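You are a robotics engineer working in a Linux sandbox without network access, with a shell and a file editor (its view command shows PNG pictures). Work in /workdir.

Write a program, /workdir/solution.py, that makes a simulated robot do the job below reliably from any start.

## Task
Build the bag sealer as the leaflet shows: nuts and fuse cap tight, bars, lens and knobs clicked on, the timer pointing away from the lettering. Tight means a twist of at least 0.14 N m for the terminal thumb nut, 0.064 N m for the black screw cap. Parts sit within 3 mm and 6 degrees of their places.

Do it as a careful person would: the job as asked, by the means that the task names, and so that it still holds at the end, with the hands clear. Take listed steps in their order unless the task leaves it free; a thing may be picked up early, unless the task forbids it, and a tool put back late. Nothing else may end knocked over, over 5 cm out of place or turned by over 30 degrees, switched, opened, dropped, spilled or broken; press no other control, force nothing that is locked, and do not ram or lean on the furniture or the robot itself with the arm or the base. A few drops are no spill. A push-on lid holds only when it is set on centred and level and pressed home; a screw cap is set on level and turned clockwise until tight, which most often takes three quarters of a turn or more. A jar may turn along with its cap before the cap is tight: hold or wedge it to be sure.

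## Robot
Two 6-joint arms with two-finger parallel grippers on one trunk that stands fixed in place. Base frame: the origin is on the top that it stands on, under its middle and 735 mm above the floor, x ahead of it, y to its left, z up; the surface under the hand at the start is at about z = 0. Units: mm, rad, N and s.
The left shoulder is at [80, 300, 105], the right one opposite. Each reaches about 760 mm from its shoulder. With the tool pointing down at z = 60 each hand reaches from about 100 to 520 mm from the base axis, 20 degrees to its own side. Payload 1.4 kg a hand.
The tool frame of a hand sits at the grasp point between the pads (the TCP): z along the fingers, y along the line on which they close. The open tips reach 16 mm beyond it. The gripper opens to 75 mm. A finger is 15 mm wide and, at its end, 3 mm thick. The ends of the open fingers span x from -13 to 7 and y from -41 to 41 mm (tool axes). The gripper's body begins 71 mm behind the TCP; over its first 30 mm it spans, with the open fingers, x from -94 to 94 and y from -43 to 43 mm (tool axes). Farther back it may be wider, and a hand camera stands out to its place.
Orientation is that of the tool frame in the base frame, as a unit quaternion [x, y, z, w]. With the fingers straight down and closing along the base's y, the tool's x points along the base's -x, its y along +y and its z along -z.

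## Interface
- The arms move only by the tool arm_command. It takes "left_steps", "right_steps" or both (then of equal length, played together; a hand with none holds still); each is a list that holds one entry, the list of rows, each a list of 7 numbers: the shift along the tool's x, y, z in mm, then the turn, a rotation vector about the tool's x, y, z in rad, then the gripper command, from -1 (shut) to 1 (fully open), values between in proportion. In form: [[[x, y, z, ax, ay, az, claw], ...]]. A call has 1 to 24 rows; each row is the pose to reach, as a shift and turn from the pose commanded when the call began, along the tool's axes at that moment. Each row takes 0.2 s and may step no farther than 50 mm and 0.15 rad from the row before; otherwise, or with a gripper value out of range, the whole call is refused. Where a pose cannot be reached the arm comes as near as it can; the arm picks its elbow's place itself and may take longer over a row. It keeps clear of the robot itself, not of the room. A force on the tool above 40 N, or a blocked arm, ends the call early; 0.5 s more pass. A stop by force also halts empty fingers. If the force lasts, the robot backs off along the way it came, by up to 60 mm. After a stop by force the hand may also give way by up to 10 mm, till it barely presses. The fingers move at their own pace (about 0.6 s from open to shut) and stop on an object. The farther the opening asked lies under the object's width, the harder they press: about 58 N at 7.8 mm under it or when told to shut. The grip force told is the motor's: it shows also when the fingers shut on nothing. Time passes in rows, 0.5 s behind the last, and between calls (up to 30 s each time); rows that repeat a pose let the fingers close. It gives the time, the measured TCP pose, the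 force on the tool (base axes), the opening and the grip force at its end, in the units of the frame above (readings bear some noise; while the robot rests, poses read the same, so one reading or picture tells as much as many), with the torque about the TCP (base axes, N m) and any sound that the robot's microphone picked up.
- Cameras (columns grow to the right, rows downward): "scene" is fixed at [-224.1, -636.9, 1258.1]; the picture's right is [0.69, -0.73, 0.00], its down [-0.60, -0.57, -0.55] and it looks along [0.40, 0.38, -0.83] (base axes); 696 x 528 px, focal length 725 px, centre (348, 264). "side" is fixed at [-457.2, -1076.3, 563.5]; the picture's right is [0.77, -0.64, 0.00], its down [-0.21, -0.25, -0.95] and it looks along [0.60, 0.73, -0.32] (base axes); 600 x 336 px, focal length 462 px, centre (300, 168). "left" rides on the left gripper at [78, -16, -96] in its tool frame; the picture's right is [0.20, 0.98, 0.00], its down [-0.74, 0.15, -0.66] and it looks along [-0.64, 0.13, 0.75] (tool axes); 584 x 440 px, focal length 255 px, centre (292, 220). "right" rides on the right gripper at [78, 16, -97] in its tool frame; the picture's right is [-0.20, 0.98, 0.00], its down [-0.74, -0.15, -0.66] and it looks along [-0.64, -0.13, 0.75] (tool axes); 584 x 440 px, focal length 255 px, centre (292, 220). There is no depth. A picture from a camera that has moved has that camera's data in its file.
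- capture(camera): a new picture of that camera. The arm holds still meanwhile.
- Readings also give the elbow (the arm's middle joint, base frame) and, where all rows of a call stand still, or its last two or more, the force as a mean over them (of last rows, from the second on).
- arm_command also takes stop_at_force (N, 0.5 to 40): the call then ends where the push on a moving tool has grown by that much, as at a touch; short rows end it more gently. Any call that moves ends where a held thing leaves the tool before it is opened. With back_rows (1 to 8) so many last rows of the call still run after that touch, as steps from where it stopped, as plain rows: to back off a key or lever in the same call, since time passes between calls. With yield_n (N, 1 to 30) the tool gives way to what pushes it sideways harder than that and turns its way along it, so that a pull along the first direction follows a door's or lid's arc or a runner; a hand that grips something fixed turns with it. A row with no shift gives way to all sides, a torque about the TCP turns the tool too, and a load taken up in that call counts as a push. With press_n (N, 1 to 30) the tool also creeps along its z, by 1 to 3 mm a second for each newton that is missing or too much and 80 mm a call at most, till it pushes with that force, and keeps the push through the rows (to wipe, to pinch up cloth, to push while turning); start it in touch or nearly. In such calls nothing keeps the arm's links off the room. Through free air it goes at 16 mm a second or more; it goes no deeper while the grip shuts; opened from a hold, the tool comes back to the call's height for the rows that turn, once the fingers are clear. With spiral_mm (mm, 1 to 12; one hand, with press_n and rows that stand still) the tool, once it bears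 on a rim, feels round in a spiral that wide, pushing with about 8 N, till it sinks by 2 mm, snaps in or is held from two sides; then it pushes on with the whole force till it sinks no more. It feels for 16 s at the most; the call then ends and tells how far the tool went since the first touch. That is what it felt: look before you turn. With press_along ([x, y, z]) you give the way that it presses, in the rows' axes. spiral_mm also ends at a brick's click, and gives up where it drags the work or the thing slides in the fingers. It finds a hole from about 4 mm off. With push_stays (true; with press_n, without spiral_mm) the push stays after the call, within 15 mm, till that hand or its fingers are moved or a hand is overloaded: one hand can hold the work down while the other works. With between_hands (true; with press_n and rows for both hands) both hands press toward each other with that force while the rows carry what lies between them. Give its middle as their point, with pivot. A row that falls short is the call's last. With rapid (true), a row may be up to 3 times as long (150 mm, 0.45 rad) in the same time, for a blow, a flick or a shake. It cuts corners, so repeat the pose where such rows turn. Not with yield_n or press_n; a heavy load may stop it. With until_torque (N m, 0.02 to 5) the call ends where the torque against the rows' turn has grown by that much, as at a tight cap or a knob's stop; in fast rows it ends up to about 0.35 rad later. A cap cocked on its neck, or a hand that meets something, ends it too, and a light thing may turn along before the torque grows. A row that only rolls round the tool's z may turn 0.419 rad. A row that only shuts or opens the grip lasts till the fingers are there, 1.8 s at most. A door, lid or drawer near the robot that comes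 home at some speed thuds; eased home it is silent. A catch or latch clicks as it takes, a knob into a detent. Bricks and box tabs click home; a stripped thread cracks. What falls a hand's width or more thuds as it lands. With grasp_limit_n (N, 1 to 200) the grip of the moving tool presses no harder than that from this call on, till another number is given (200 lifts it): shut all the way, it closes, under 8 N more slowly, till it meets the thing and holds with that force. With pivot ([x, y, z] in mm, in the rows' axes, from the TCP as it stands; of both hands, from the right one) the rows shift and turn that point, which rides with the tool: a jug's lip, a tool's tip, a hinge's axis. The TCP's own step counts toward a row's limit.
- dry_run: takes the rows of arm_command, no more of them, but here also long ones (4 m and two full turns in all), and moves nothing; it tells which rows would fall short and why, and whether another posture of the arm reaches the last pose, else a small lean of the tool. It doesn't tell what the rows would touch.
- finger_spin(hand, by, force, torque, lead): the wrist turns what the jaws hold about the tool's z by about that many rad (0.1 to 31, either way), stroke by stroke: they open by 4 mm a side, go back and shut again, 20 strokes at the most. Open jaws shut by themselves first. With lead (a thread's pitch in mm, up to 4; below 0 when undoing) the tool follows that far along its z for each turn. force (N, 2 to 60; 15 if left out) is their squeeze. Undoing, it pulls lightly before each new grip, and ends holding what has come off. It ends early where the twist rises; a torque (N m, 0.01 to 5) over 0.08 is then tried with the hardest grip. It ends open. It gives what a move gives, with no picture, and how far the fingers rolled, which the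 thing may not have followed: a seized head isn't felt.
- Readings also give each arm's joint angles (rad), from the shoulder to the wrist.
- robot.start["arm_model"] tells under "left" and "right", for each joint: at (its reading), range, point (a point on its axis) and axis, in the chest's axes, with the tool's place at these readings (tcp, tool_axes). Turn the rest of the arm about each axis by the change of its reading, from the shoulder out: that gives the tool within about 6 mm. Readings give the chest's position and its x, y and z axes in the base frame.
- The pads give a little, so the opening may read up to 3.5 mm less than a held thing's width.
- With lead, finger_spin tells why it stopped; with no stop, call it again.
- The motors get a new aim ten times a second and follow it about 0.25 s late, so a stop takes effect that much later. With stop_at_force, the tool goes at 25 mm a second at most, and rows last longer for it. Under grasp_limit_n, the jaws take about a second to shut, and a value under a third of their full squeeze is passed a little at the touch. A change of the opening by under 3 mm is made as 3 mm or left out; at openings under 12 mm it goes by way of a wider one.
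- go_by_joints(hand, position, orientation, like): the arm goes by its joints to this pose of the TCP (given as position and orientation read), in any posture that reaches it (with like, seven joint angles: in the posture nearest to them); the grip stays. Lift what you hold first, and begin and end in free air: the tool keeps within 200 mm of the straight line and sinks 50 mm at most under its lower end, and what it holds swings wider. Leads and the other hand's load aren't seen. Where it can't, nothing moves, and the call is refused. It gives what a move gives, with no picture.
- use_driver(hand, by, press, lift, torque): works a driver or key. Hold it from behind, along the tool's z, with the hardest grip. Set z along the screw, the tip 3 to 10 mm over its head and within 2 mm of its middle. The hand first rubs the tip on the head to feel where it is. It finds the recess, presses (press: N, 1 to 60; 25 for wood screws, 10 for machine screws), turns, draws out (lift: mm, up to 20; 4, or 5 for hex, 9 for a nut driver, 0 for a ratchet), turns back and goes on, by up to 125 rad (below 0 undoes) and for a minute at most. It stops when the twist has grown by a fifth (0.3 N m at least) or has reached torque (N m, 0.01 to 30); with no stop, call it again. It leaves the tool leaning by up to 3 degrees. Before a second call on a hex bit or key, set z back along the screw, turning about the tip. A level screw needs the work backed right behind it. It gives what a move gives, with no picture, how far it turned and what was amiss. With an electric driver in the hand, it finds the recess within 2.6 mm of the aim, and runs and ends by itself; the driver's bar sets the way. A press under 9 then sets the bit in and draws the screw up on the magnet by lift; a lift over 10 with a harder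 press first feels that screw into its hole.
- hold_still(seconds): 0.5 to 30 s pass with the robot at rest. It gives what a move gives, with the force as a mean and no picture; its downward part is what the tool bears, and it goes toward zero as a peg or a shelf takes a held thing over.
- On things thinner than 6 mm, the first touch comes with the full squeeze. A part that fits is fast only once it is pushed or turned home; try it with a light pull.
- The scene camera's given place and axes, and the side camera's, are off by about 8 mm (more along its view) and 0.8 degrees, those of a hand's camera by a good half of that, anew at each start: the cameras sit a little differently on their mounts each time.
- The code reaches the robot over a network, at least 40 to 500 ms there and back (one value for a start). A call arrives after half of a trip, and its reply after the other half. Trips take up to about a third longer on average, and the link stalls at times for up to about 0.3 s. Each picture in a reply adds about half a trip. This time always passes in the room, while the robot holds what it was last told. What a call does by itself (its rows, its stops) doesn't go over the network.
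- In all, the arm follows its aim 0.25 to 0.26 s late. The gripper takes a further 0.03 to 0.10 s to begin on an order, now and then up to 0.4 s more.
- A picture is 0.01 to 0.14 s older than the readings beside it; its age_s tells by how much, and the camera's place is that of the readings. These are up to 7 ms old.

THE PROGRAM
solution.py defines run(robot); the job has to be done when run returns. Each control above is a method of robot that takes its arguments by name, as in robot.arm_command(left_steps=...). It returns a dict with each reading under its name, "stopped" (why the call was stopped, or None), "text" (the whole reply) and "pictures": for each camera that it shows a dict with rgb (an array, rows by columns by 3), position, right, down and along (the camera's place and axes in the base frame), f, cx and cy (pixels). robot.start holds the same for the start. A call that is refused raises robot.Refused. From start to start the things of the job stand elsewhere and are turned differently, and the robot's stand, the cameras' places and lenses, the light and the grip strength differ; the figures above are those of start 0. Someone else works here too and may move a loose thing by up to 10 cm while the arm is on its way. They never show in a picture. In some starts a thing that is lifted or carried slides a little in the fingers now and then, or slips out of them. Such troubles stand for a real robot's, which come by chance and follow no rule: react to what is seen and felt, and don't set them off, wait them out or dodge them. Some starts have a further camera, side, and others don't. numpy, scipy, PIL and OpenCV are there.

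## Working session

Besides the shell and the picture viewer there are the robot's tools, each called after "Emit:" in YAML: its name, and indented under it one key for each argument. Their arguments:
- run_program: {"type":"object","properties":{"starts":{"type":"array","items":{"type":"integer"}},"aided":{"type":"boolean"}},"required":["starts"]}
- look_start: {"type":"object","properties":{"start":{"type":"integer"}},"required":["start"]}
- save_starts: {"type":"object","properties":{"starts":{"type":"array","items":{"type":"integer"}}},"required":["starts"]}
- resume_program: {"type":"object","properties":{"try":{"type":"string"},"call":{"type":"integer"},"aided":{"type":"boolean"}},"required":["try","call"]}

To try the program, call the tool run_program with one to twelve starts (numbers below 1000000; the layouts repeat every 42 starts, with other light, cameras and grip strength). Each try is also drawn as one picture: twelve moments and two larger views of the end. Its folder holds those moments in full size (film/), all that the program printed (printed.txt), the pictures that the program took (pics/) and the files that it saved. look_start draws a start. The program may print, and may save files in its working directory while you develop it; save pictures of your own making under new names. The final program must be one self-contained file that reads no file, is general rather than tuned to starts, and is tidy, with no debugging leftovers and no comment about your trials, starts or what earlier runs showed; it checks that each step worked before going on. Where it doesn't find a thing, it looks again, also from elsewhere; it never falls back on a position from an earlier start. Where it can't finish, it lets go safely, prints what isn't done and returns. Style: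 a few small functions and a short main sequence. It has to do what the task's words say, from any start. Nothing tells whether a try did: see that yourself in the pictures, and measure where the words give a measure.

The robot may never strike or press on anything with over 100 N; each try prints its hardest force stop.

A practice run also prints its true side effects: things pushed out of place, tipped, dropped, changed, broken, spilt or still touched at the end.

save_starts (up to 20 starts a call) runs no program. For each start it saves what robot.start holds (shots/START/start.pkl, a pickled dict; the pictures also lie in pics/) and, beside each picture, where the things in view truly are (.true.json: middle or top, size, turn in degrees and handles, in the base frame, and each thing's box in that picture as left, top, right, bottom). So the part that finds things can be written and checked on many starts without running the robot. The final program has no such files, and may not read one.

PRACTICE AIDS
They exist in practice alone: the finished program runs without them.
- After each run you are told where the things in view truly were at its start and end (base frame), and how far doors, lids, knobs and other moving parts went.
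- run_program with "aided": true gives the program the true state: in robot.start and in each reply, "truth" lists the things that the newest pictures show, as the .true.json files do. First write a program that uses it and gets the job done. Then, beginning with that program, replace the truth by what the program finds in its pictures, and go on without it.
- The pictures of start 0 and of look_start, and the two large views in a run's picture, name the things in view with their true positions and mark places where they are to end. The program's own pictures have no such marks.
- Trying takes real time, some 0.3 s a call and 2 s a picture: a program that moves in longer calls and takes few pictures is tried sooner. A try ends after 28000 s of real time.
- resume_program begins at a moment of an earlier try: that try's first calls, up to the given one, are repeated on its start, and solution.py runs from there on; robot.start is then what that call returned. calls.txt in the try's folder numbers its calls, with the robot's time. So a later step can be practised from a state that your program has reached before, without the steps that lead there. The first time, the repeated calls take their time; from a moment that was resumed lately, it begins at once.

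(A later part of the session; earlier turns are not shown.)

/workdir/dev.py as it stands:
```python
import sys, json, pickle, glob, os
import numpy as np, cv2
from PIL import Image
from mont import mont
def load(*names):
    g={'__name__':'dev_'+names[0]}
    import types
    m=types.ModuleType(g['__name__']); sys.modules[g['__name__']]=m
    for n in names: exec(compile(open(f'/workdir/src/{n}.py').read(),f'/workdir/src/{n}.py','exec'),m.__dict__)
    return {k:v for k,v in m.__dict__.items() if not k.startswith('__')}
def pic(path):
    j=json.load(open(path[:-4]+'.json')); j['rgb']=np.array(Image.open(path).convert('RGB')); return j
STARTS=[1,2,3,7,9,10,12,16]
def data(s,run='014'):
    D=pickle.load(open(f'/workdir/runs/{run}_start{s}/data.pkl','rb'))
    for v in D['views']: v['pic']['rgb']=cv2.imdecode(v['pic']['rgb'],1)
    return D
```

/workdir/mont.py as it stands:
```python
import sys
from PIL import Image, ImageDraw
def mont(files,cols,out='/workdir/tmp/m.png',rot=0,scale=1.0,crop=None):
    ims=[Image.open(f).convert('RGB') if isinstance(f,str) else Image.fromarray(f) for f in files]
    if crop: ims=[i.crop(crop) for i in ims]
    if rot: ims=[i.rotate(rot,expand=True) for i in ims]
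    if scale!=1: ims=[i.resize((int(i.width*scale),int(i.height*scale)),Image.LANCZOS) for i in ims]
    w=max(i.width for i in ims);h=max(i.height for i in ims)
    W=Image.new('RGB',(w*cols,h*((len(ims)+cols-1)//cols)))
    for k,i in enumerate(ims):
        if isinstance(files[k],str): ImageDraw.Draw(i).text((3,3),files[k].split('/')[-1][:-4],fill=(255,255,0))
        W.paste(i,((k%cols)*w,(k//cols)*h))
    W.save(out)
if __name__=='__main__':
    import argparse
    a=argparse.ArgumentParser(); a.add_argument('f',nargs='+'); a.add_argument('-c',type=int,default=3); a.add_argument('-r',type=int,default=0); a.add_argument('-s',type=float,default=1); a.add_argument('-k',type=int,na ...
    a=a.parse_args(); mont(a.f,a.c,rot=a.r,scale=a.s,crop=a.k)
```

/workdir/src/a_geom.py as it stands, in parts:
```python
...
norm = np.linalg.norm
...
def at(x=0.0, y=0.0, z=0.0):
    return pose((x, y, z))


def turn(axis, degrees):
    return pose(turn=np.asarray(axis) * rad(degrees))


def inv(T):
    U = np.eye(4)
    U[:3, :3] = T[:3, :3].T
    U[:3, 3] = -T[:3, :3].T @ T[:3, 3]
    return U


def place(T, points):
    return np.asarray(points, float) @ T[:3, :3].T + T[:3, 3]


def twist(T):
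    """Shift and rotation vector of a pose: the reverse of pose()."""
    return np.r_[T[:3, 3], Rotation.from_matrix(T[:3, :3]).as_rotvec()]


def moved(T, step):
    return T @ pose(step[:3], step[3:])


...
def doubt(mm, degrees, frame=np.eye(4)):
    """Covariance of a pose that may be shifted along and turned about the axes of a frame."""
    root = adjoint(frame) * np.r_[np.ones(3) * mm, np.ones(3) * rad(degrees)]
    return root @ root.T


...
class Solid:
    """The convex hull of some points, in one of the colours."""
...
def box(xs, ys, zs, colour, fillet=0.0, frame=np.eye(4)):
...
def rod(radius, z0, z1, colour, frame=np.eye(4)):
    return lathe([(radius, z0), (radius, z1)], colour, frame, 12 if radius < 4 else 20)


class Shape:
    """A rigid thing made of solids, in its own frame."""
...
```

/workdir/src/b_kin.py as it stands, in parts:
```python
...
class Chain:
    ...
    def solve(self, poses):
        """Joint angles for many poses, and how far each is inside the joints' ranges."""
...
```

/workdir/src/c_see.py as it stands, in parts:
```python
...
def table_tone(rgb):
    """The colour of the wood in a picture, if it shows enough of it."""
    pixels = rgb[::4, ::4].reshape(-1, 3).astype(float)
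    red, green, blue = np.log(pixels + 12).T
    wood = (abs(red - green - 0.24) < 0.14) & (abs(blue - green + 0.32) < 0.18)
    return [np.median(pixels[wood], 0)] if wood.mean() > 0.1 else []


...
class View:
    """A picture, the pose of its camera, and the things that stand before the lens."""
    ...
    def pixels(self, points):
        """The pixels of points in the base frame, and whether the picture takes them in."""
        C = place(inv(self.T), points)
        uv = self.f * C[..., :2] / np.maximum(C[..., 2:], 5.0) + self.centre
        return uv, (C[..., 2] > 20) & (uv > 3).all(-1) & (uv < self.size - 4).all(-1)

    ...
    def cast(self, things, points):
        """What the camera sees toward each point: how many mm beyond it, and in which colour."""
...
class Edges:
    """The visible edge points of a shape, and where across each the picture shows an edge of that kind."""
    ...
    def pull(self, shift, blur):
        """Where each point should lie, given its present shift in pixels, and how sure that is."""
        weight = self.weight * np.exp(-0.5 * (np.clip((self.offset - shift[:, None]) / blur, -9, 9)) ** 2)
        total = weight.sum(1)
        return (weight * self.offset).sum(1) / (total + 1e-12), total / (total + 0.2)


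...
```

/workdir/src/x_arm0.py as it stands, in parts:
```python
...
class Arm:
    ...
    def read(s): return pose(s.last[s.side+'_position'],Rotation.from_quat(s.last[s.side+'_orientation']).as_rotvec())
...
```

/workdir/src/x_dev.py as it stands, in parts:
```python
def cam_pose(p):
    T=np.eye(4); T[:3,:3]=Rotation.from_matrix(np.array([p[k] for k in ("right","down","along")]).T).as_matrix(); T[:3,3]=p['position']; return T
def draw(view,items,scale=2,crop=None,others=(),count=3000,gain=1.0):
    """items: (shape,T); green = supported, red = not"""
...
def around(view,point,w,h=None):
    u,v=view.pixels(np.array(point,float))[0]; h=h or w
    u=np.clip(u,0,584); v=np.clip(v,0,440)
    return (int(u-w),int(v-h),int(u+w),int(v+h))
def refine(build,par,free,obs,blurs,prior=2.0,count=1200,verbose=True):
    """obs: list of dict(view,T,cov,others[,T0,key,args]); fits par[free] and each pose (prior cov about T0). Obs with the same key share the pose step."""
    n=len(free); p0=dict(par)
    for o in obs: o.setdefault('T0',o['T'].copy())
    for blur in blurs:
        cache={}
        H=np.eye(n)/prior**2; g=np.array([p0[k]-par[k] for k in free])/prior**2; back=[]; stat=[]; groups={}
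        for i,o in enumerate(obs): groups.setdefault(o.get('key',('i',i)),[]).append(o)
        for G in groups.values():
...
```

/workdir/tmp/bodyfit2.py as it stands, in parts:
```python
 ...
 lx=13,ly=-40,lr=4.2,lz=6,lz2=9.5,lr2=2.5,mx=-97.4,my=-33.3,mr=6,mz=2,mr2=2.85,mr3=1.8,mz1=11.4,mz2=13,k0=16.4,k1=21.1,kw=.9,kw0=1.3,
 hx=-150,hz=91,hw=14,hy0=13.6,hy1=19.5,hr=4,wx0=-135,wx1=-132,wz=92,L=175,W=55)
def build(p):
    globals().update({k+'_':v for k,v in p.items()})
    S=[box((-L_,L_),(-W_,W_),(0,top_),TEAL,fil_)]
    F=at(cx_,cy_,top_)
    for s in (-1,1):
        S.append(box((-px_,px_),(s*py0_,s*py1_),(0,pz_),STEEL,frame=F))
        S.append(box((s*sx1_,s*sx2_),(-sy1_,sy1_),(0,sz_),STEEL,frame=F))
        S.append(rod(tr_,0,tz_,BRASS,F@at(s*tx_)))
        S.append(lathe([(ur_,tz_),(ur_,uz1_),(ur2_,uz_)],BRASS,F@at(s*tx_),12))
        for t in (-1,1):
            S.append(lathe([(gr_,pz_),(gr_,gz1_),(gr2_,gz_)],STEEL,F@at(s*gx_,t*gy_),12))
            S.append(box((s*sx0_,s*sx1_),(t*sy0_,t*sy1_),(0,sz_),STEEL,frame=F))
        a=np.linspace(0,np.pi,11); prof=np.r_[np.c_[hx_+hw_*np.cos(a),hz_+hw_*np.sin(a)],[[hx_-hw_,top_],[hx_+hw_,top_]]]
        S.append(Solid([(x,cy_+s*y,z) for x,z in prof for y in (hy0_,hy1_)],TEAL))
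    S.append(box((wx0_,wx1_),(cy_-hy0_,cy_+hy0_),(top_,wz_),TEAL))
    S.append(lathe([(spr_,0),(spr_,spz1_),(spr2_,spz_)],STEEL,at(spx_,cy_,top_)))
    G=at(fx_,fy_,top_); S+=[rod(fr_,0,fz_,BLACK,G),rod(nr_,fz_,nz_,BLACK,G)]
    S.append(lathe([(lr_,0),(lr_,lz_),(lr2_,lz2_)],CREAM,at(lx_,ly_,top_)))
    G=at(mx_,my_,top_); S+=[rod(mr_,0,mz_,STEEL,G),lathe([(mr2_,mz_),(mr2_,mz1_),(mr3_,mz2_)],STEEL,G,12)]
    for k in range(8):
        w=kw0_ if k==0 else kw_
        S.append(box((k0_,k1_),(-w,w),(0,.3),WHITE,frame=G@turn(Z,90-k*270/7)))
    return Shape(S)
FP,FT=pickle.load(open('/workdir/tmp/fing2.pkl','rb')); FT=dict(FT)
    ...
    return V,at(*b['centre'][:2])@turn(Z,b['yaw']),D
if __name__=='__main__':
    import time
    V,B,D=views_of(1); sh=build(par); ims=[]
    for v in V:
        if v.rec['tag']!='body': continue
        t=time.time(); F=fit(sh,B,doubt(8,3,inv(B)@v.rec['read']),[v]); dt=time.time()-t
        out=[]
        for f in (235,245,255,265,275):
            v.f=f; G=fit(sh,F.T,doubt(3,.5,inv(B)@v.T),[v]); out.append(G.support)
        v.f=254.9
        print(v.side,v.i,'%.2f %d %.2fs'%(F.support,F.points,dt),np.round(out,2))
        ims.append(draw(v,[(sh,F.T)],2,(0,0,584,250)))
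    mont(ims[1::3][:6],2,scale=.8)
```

View /workdir/tmp/m.png

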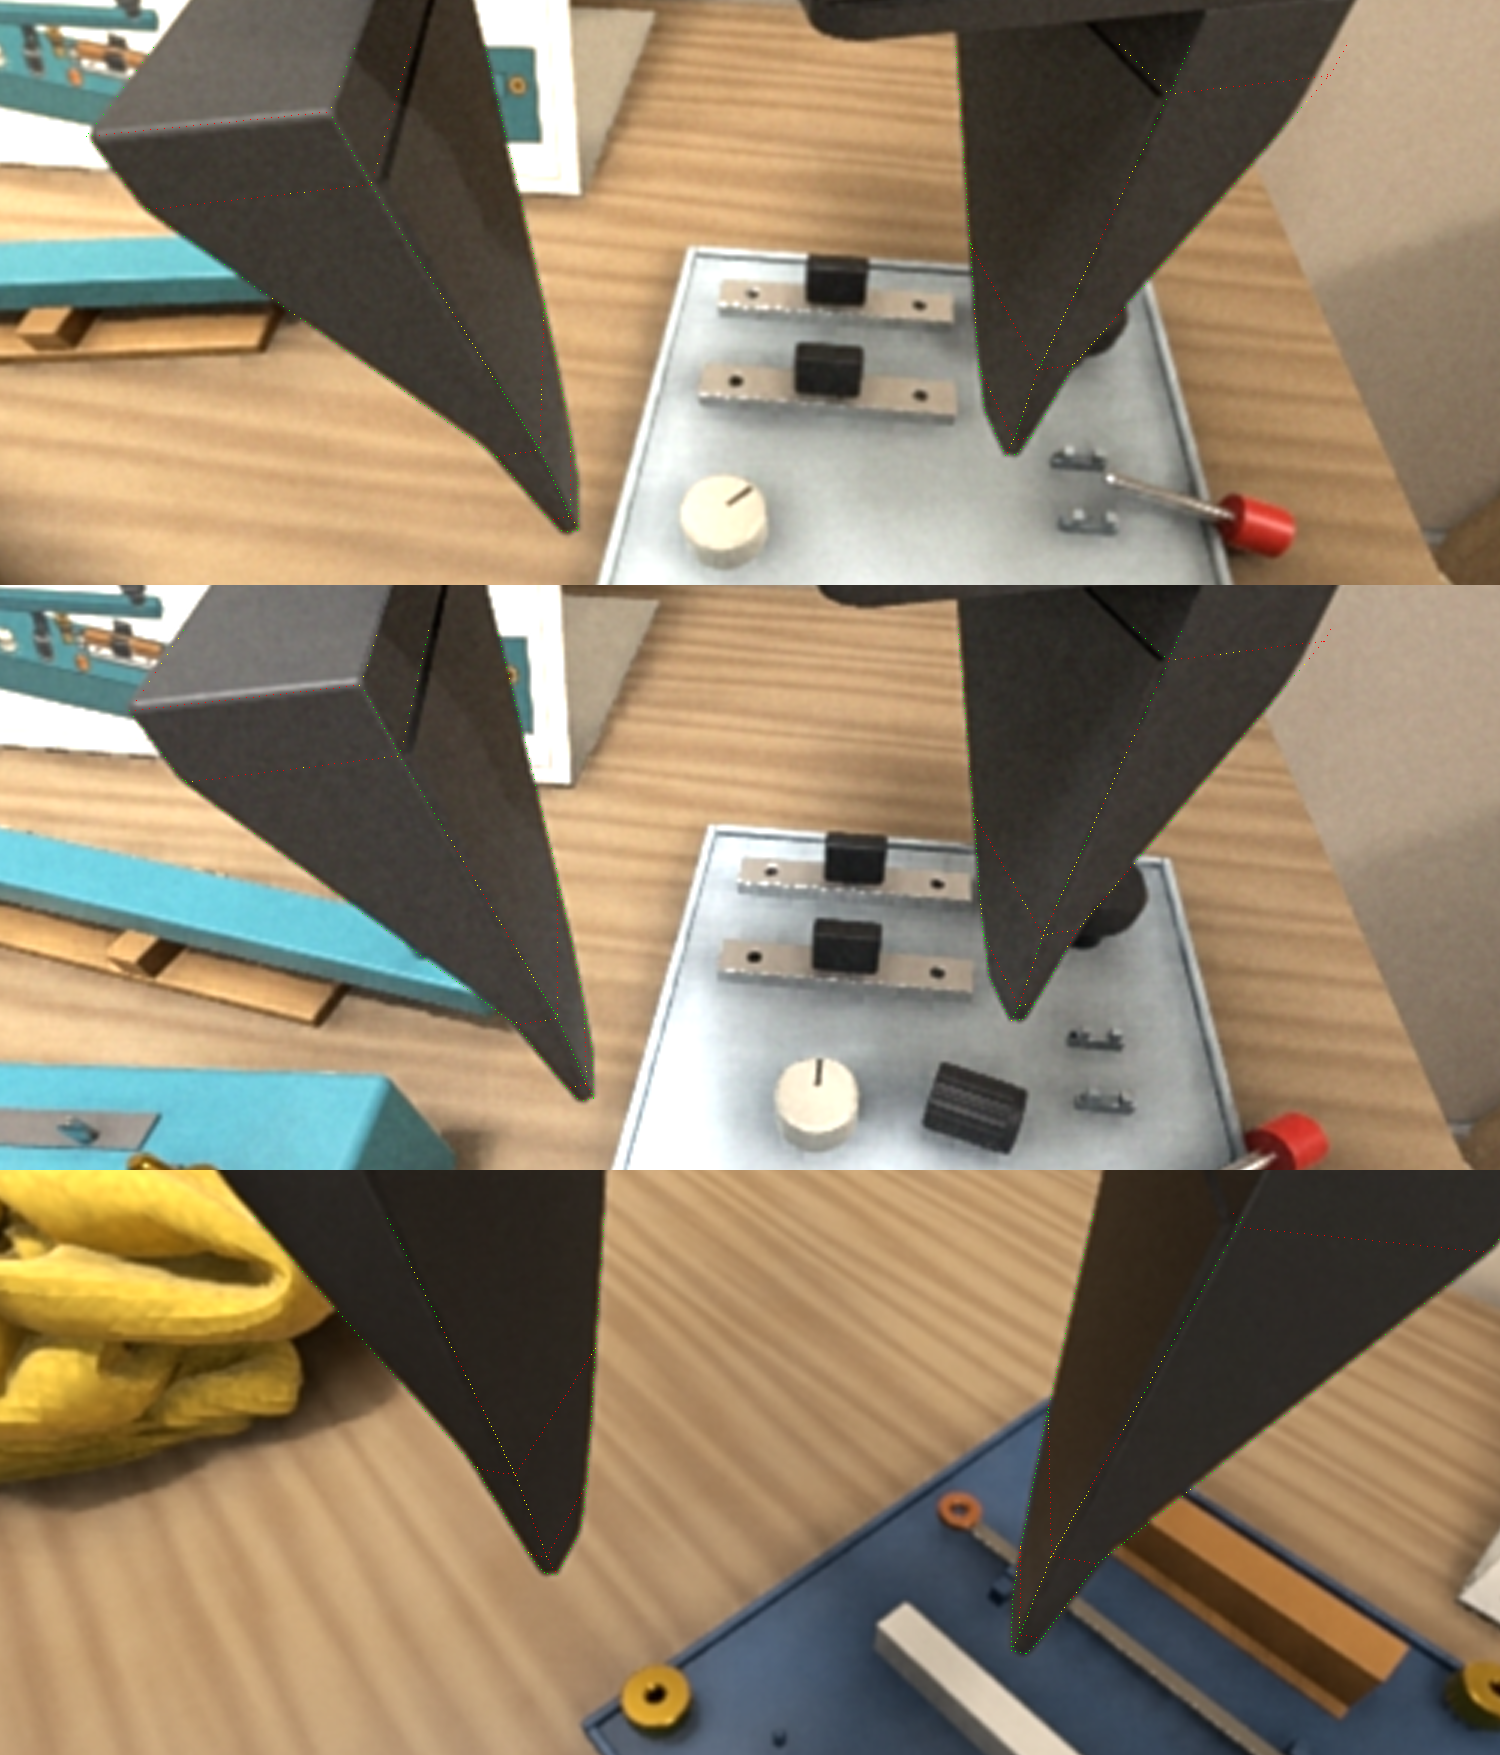

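```bash
cd /workdir; python - <<'E'
s=open('src/x_dev.py').read()
a=s.index('def refine(')
s=s[:a]+'''def refine(build,par,free,obs,blurs,prior=2.0,count=1200,verbose=True,inner=8):
    """obs: list of dict(view,T,cov,others[,T0,key,args]); fits par[free] and each pose (prior cov about T0). Obs with the same key share the pose step."""
    n=len(free); p0=dict(par)
    for o in obs: o.setdefault('T0',o['T'].copy())
    for blur in blurs:
        cache={}; groups={}
        for i,o in enumerate(obs):
            a=o.get('args',())
            if a not in cache:
                sh=build(par,*a); cache[a]=sh,np.array([(build({**par,k:par[k]+1e-3},*a).points-sh.points)/1e-3 for k in free]).reshape(n,len(sh.points),3)
            shape,dP=cache[a]; T=o['T']; e=Edges(o['view'],shape,T,o.get('others',[]),int(2.5*blur)+2,count)
            if len(e.points)<5: continue
            P=place(inv(T),e.points); S=e.slope@T[:3,:3]
            ia,ib=shape.ends[e.edge].T; s=(norm(P-shape.points[ia],axis=1)/norm(shape.points[ib]-shape.points[ia],axis=1))[:,None]
            groups.setdefault(o.get('key',('i',i)),[]).append((o,e,np.c_[((dP[:,ia]*(1-s)+dP[:,ib]*s)*S).sum(2).T,S,np.cross(P,S)]))
        x=np.zeros(n); y={k:np.zeros(6) for k in groups}
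        for it in range(inner):
            H=np.eye(n)/prior**2; g=np.array([p0[k]-par[k] for k in free])/prior**2; back=[]; stat=[]
            for key,G in groups.items():
                A=np.zeros((n+6,n+6)); b=np.zeros(n+6)
                for o,e,J in G:
                    d=J@np.r_[x,y[key]]; r,w=e.pull(d,blur); W=w/max(1,blur)**2*o.get('weight',1)
                    A+=J.T@(J*W[:,None]); b+=J.T@(W*r); stat.append((w.mean(),np.sqrt((w*(r-d)**2).sum()/(w.sum()+1e-9)))); o['stat']=stat[-1]
                L=np.linalg.inv(o['cov']+1e-10*np.eye(6)); A[n:,n:]+=L; b[n:]+=L@twist(inv(o['T'])@o['T0'])
                K=np.linalg.inv(A[n:,n:]); H+=A[:n,:n]-A[:n,n:]@K@A[n:,:n]; g+=b[:n]-A[:n,n:]@K@b[n:]; back.append((key,K,A[n:,:n],b[n:]))
            x=np.linalg.solve(H,g) if n else np.zeros(0)
            for key,K,B,b in back: y[key]=K@(b-B@x)
        for k,d in zip(free,x): par[k]+=d
        for key,G in groups.items():
            for o,e,J in G: o['T']=moved(o['T'],y[key])
    if verbose:
        print('support %.2f rms %.2f n %d'%(*np.mean(stat,0),len(stat)))
        if n: print(' '.join('%s=%.2f%s'%(k,par[k],'?' if s>.3 else '') for k,s in zip(free,np.sqrt(np.diag(np.linalg.inv(H))))))
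    return par
'''
open('src/x_dev.py','w').write(s)
E
cat > tmp/fing8.py <<'E'
exec(open('/workdir/tmp/fing2.py').read().split('for it in range(3)')[0])
obs=[o for o in obs if o['args'][0]>5]
par=dict(z0=16,b0=-5.7,t0=2.5, z1=9.4,b1=-11.6,t1=3.8, z2=-5,b2=-23,t2=5.1, z3=-53,b3=-70,t3=19.3,g3=3.9,z4=-62,t4=19.3,g4=4.6,f0=4.8,f1=5.6,f2=5.6,f3=6,f4=6,g=0,g2=0,h3=0,h2=0,h1=0)
def build(p,gap):
    S=[]; p=dict(p,g0=p['g'],g1=p['g'],b4=p['b3']-8,h0=0,h4=p['h3'])
    for s in(-1,1):
        for k in range(N-1):
            S.append(Solid([(p[e+str(j)],s*(gap/2+p['g%d'%j]+t+(p['h%d'%j] if e=='b' and t==0 else 0)),p['z%d'%j]) for j in(k,k+1) for e in 'fb' for t in(0,p['t%d'%j]*(1 if e=='f' else .7))],BLACK))
    sh=Shape(S); z=sh.points[sh.ends][...,2]
    sh.crease&=((abs(z[:,0]-z[:,1])>1)&(abs(sh.normals).max(2).min(1)>.6))|(z.max(1)<p['z4']+.1); return sh
for it in range(2):
    for o in obs: o['T']=np.eye(4)
    refine(build,par,[],obs,[14,8,5,3],count=400)
    refine(build,par,list(par),obs,[3,2,2,1.5,1.5,1,1],count=500,prior=5)
    tw=np.array([twist(inv(o['view'].T)@inv(o['T'])@o['view'].T) for o in obs[:40:4]+obs[40:]]); print(tw.mean(0).round(3),tw.std(0).round(3))
print(np.round([o['stat'] for o in obs[:40:4]],2).T,tw[:10,2].round(1)); print(np.round(np.percentile([o['stat'][1] for o in obs[40:]],[0,50,90,100]),2))
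pickle.dump((par,[(o['key'],o['T']) for o in obs]),open('tmp/fing8.pkl','wb'))
mont([draw(o['view'],[(build(par,*o['args']),o['T'])],2,(90,150,550,345),gain=1.4) for o in [obs[i] for i in(4,7,28,31)]],2)
E
time python tmp/fing8.py
```

```text
support 0.67 rms 1.09 n 114
support 0.57 rms 0.44 n 114
z0=15.13? b0=-5.07? t0=2.66 z1=8.31? b1=-11.25? t1=4.05 z2=-9.16? b2=-26.02? t2=5.95 z3=-53.98? b3=-67.68? t3=20.27 g3=4.91 z4=-62.29? t4=20.16 g4=5.21 f0=5.26? f1=5.60? f2=5.61? f3=5.40? f4=5.41? g=0.04 g2=0.65 h3=-1.42 h2=-0.32 h1=-0.20
[-0.267  0.004  0.135 -0.003 -0.     0.001] [2.628e+00 3.098e+00 6.115e+00 9.000e-03 6.000e-03 5.000e-03]
support 0.67 rms 1.05 n 114
support 0.56 rms 0.44 n 114
z0=14.93? b0=-4.88? t0=2.70 z1=7.64? b1=-11.44? t1=4.00 z2=-10.46? b2=-27.82? t2=6.35 z3=-54.14? b3=-66.69? t3=20.51 g3=5.04 z4=-62.68? t4=19.99 g4=5.11 f0=5.50? f1=5.85? f2=5.70? f3=5.19? f4=5.85? g=-0.00 g2=0.71 h3=-1.76 h2=-0.12 h1=-0.20
[-0.288  0.007  0.07  -0.002 -0.     0.001] [2.627e+00 3.165e+00 6.226e+00 9.000e-03 7.000e-03 5.000e-03]
[[0.54 0.53 0.36 0.65 0.49 0.57 0.31 0.53 0.39 0.5 ]
 [0.44 0.54 0.87 0.4  0.37 0.45 0.89 0.46 0.87 0.53]] [10.2  1.3  7.8  6.6 12.5  6.8 10.1 -2.4  8.6  4.2]
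[0.29 0.36 0.4  0.79]
real	0m26.094s
user	0m25.775s
sys	0m0.399s
```

```bash
cd /workdir; python - <<'E'
s=open('tmp/fing8.py').read()
s=s.replace("    refine(build,par,[],obs,[14,8,5,3],count=400)\n","""    first={}
    for o in obs:
        if o['key'] not in first: first[o['key']]=fit(build(par,75),np.eye(4),o['cov'],[o['view']]).T
        o['T0']=np.eye(4); o['T']=first[o['key']]
""").replace("[3,2,2,1.5,1.5,1,1]","[2,1.5,1.5,1,1]")
open('tmp/fing8.py','w').write(s)
E
python tmp/fing8.py
```

```text
support 0.58 rms 0.42 n 114
z0=15.35? b0=-5.08? t0=2.62 z1=10.20? b1=-10.21? t1=3.92 z2=-8.71? b2=-25.57? t2=5.83 z3=-53.53? b3=-68.94? t3=20.08 g3=4.87 z4=-61.98? t4=20.25 g4=5.15 f0=5.11? f1=5.26? f2=5.45? f3=5.41? f4=5.28? g=0.05 g2=0.66 h3=-1.11 h2=-0.45 h1=-0.19
[-0.123  0.017  0.127 -0.002 -0.001  0.001] [2.464e+00 2.876e+00 5.964e+00 7.000e-03 4.000e-03 5.000e-03]
support 0.59 rms 0.40 n 114
z0=15.00? b0=-4.36? t0=2.65 z1=12.91? b1=-8.53? t1=3.71 z2=-9.99? b2=-27.16? t2=6.10 z3=-53.48? b3=-68.60? t3=20.11 g3=4.86 z4=-61.92? t4=20.22 g4=5.14 f0=5.53? f1=5.14? f2=5.69? f3=5.47? f4=5.35? g=-0.12 g2=0.73 h3=-1.15 h2=-0.36 h1=0.09
[-0.115  0.039  0.118 -0.001 -0.001  0.001] [2.459e+00 2.881e+00 5.959e+00 7.000e-03 4.000e-03 6.000e-03]
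[[0.56 0.58 0.59 0.66 0.51 0.59 0.58 0.57 0.58 0.52]
 [0.43 0.4  0.41 0.39 0.38 0.4  0.42 0.42 0.4  0.48]] [10.4  0.8 -0.2  6.8 12.9  6.6  1.1 -2.8  0.7  4.9]
[0.3  0.38 0.41 0.78]
```

```bash
cd /workdir
cat > tmp/common.py <<'E'
import sys; sys.path.insert(0,'/workdir')
from dev import *
globals().update(load('a_geom','b_kin','c_see','x_dev'))
SECT=[(15.8,-4.5,0,2.6),(10.5,-9.7,0,3.9),(-8.5,-25.4,.65,5.9),(-53,-68,4.87,20.1),(-61.5,-76,5.15,20.2)]
def fingers(gap,grow=0):
    S=[Solid([(x,s*(gap/2+y),z+grow*(z>15)) for z,b,g,t in SECT[k:k+2] for x,y in((6+grow,g-grow),(6+grow,g+t+grow),(b-grow,.77*g-grow),(b-grow,g+.7*t+grow))],BLACK) for s in(-1,1) for k in range(4)]
    sh=Shape(S); z=sh.points[sh.ends][...,2]; sh.crease&=((abs(z[:,0]-z[:,1])>1)&(abs(sh.normals).max(2).min(1)>.6))|(z.max(1)<-61); return sh
OPEN=fingers(75); MASK=fingers(75,.7)
def views_of(s,run='014'):
    D=data(s,run); V=[]; D['mount']={}
    for side in('left','right'):
        R=[(i,v) for i,v in enumerate(D['views']) if v['side']==side]
        gain=TABLE/np.median(sum([table_tone(v['pic']['rgb']) for i,v in R],[]),0)
        M=inv(R[0][1]['read'])@cam_pose(R[0][1]['pic']); M=moved(M,np.mean([twist(inv(M)@inv(v['read'])@cam_pose(v['pic'])) for i,v in R],0))
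        F=fit(OPEN,np.eye(4),doubt((2.5,2.9,6),.4,M),[View(v['pic'],gain,M) for i,v in R[:12:3]]); mount=inv(F.T)@M; D['mount'][side]=mount
        for i,v in R:
            tool=cam_pose(v['pic'])@inv(M); w=View(v['pic'],gain,tool@mount,[(MASK,inv(mount))]); w.rec=v; w.side=side; w.i=i; w.s=s; w.tool=tool; w.mount=mount; V.append(w)
    V.sort(key=lambda w:w.i)
    return V,D
def true_pose(D,name,k=0):
    b=[t for t in D['truth'] if t['name']==name][k]; return at(*b['centre'][:2])@turn(Z,b['yaw'])
E
python - <<'E'
s=open('tmp/bodyfit2.py').read()
a=s.index('par=dict('); b=s.index("FP,FT=")
open('tmp/bodyfit3.py','w').write("exec(open('/workdir/tmp/common.py').read())\n"+s[a:b]+'''
if __name__=='__main__':
    sh=build(par); out={}
    for s in STARTS:
        V,D=views_of(s); B=true_pose(D,'sealer body'); sup=[]
        for v in V:
            if len(Edges(v,sh,B,[],2,500).points)<120: continue
            F=fit(sh,B,doubt(8,3,inv(B)@v.tool),[v])
            for k in range(2):
                G=fit(sh,moved(F.T,np.random.multivariate_normal(np.zeros(6),doubt(2,1,inv(B)@v.tool))),doubt(6,2.5,inv(B)@v.tool),[v])
                if G.support>F.support: F=G
            out[s,v.i]=(inv(F.T)@v.T,F.support,F.points); sup.append(F.support)
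        print(s,len(sup),np.round(np.percentile(sup,[0,10,25,50,90]),2))
    pickle.dump(out,open('tmp/cams1.pkl','wb'))
''')
E
time python tmp/bodyfit3.py; python - <<'E'
import sys; sys.path.insert(0,'/workdir')
exec(open('/workdir/tmp/common.py').read())
C=pickle.load(open('tmp/cams1.pkl','rb')); L=[]
for s in (9,12,2,7):
    V,D=views_of(s)
    for v in V:
        if (s,v.i) not in C: continue
        v.T=C[s,v.i][0]; h=np.array([-150,12,85.]); uv,ok=v.pixels(h); d=norm(v.T[:3,3]-h)
        if ok and 35<uv[1]<200 and 50<uv[0]<530 and v.cast([],h[None])[0][0]>0: L.append((d,draw(v,[],int(round(d/45)),around(v,h,9000/d),gain=1.5)))
L.sort(key=lambda x:x[0]); mont([cv2.resize(x[1],(400,400)) for x in L[:12]],4)
E
```

```text
1 29 [0.43 0.5  0.59 0.64 0.7 ]
2 32 [0.37 0.43 0.54 0.67 0.71]
3 30 [0.46 0.51 0.57 0.65 0.72]
7 25 [0.4  0.5  0.57 0.63 0.71]
9 30 [0.41 0.58 0.63 0.68 0.74]
10 34 [0.38 0.51 0.58 0.66 0.7 ]
12 31 [0.32 0.54 0.6  0.65 0.72]
16 32 [0.35 0.46 0.59 0.67 0.71]
real	0m46.945s
user	0m45.933s
sys	0m1.112s
```

View /workdir/tmp/m.png

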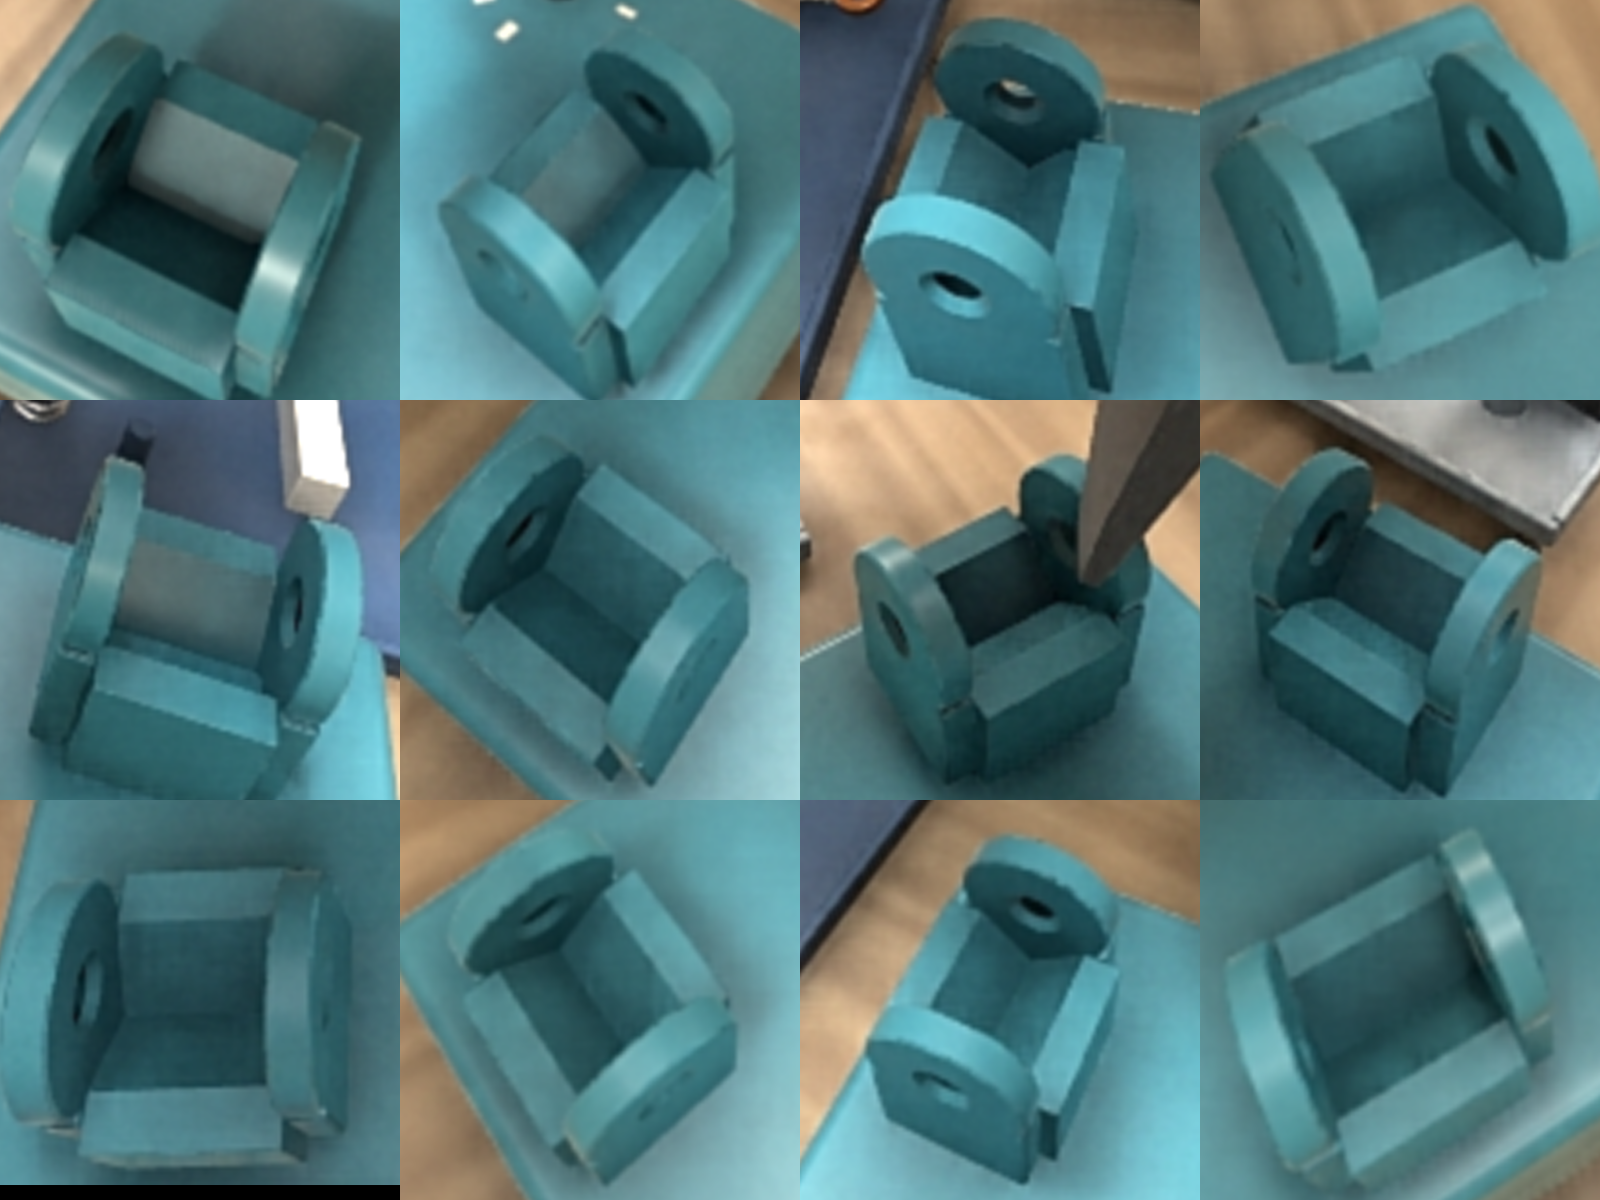

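```bash
cd /workdir; python - <<'E'
s=open('tmp/bodyfit3.py').read()
s=s.replace("    S.append(box((wx0_,wx1_),(cy_-hy0_,cy_+hy0_),(top_,wz_),TEAL))\n","")
s=s.replace("        S.append(Solid([(x,cy_+s*y,z) for x,z in prof for y in (hy0_,hy1_)],TEAL))\n","""        S.append(Solid([(x,cy_+s*y,z) for x,z in prof for y in (hy0_,hy1_)],TEAL))
        S.append(Solid([(hx_+s*x,cy_+y,z) for x,z in [(0,top_),(0,vb_),(vx_,vz_),(vw_,vz_),(vw_,top_)] for y in (-vy_,vy_)],TEAL))
        S.append(rod(hr_,hy0_-.05,hy1_+.05,TEAL,at(hx_,cy_,hz_)@turn(X,-90*s)))
""").replace("wx0=-135,wx1=-132,wz=92","vb=76,vx=10,vz=86,vw=17,vy=13.5")
s=s.replace("rod(nr_,fz_,nz_,BLACK,G)]","rod(nr_,fz_,nz_,BLACK,G),rod(br_,nz_,nz_+.05,BLACK,G)]")
s=s[:s.index("if __name__")]+'''
if __name__=='__main__':
    C=pickle.load(open('tmp/cams1.pkl','rb')); obs=[]
    for s in STARTS:
        V,D=views_of(s)
        for v in V:
            if (s,v.i) in C and C[s,v.i][1]>.56 and C[s,v.i][2]>200:
                v.T=C[s,v.i][0]; v.rec={k:x for k,x in v.rec.items() if k!='pic'}; obs.append(dict(view=v,T=np.eye(4),cov=doubt(5,2,v.T)))
    print(len(obs))
    free=[k for k in par if k not in('L',)]
    refine(build,par,free,obs,[2.5,2,1.5,1.2,1,.8,.8,.7],count=1300,prior=1)
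    pickle.dump(par,open('tmp/body2.pkl','wb'))
    sh=build(par); obs.sort(key=lambda o:norm(o['view'].T[:3,3]-[0,0,60]))
    mont([draw(o['view'],[(sh,o['T'])],3,(40,0,540,180),gain=1.3) for o in [obs[i] for i in(0,5,40)]],1)
'''
open('tmp/bodyfit3.py','w').write(s)
E
time python tmp/bodyfit3.py
```

```text
164
support 0.69 rms 0.32 n 164
fil=4.10 top=58.89 cy=11.99 cx=68.04 px=50.04 py0=16.13 py1=26.53 pz=1.36 gx=36.02 gy=18.79 gr=2.06 gr2=1.20 gz1=9.33 gz=11.21 sx0=55.76 sx1=65.55 sx2=68.44 sy0=7.76 sy1=10.27 sz=6.40 tx=82.01 tr=6.89 tz=15.66 ur=2.25 ur2=2.30 uz1=32.27 uz=31.93? spx=-48.01 spr=4.72 spr2=3.62 spz1=14.15 spz=17.68 fx=-40.00 fy=-37.00 fr=10.86 fz=5.21 nr=7.02 nz=19.21 br=7.00 lx=12.05 ly=-40.05 lr=4.42 lz=5.95 lz2=8.82 lr2=3.03 mx=-97.90 my=-32.89 mr=6.01 mz=1.77 mr2=2.85 mr3=2.04 mz1=10.22 mz2=12.61 k0=16.08 k1=20.76 kw=0.99 kw0=1.63 hx=-150.05 hz=88.76 hw=13.72 hy0=13.76 hy1=19.54 hr=5.09 vb=71.60 vx=9.81 vz=81.71 vw=16.92 vy=13.60 W=54.84
real	0m56.122s
user	1m2.542s
sys	0m1.035s
```

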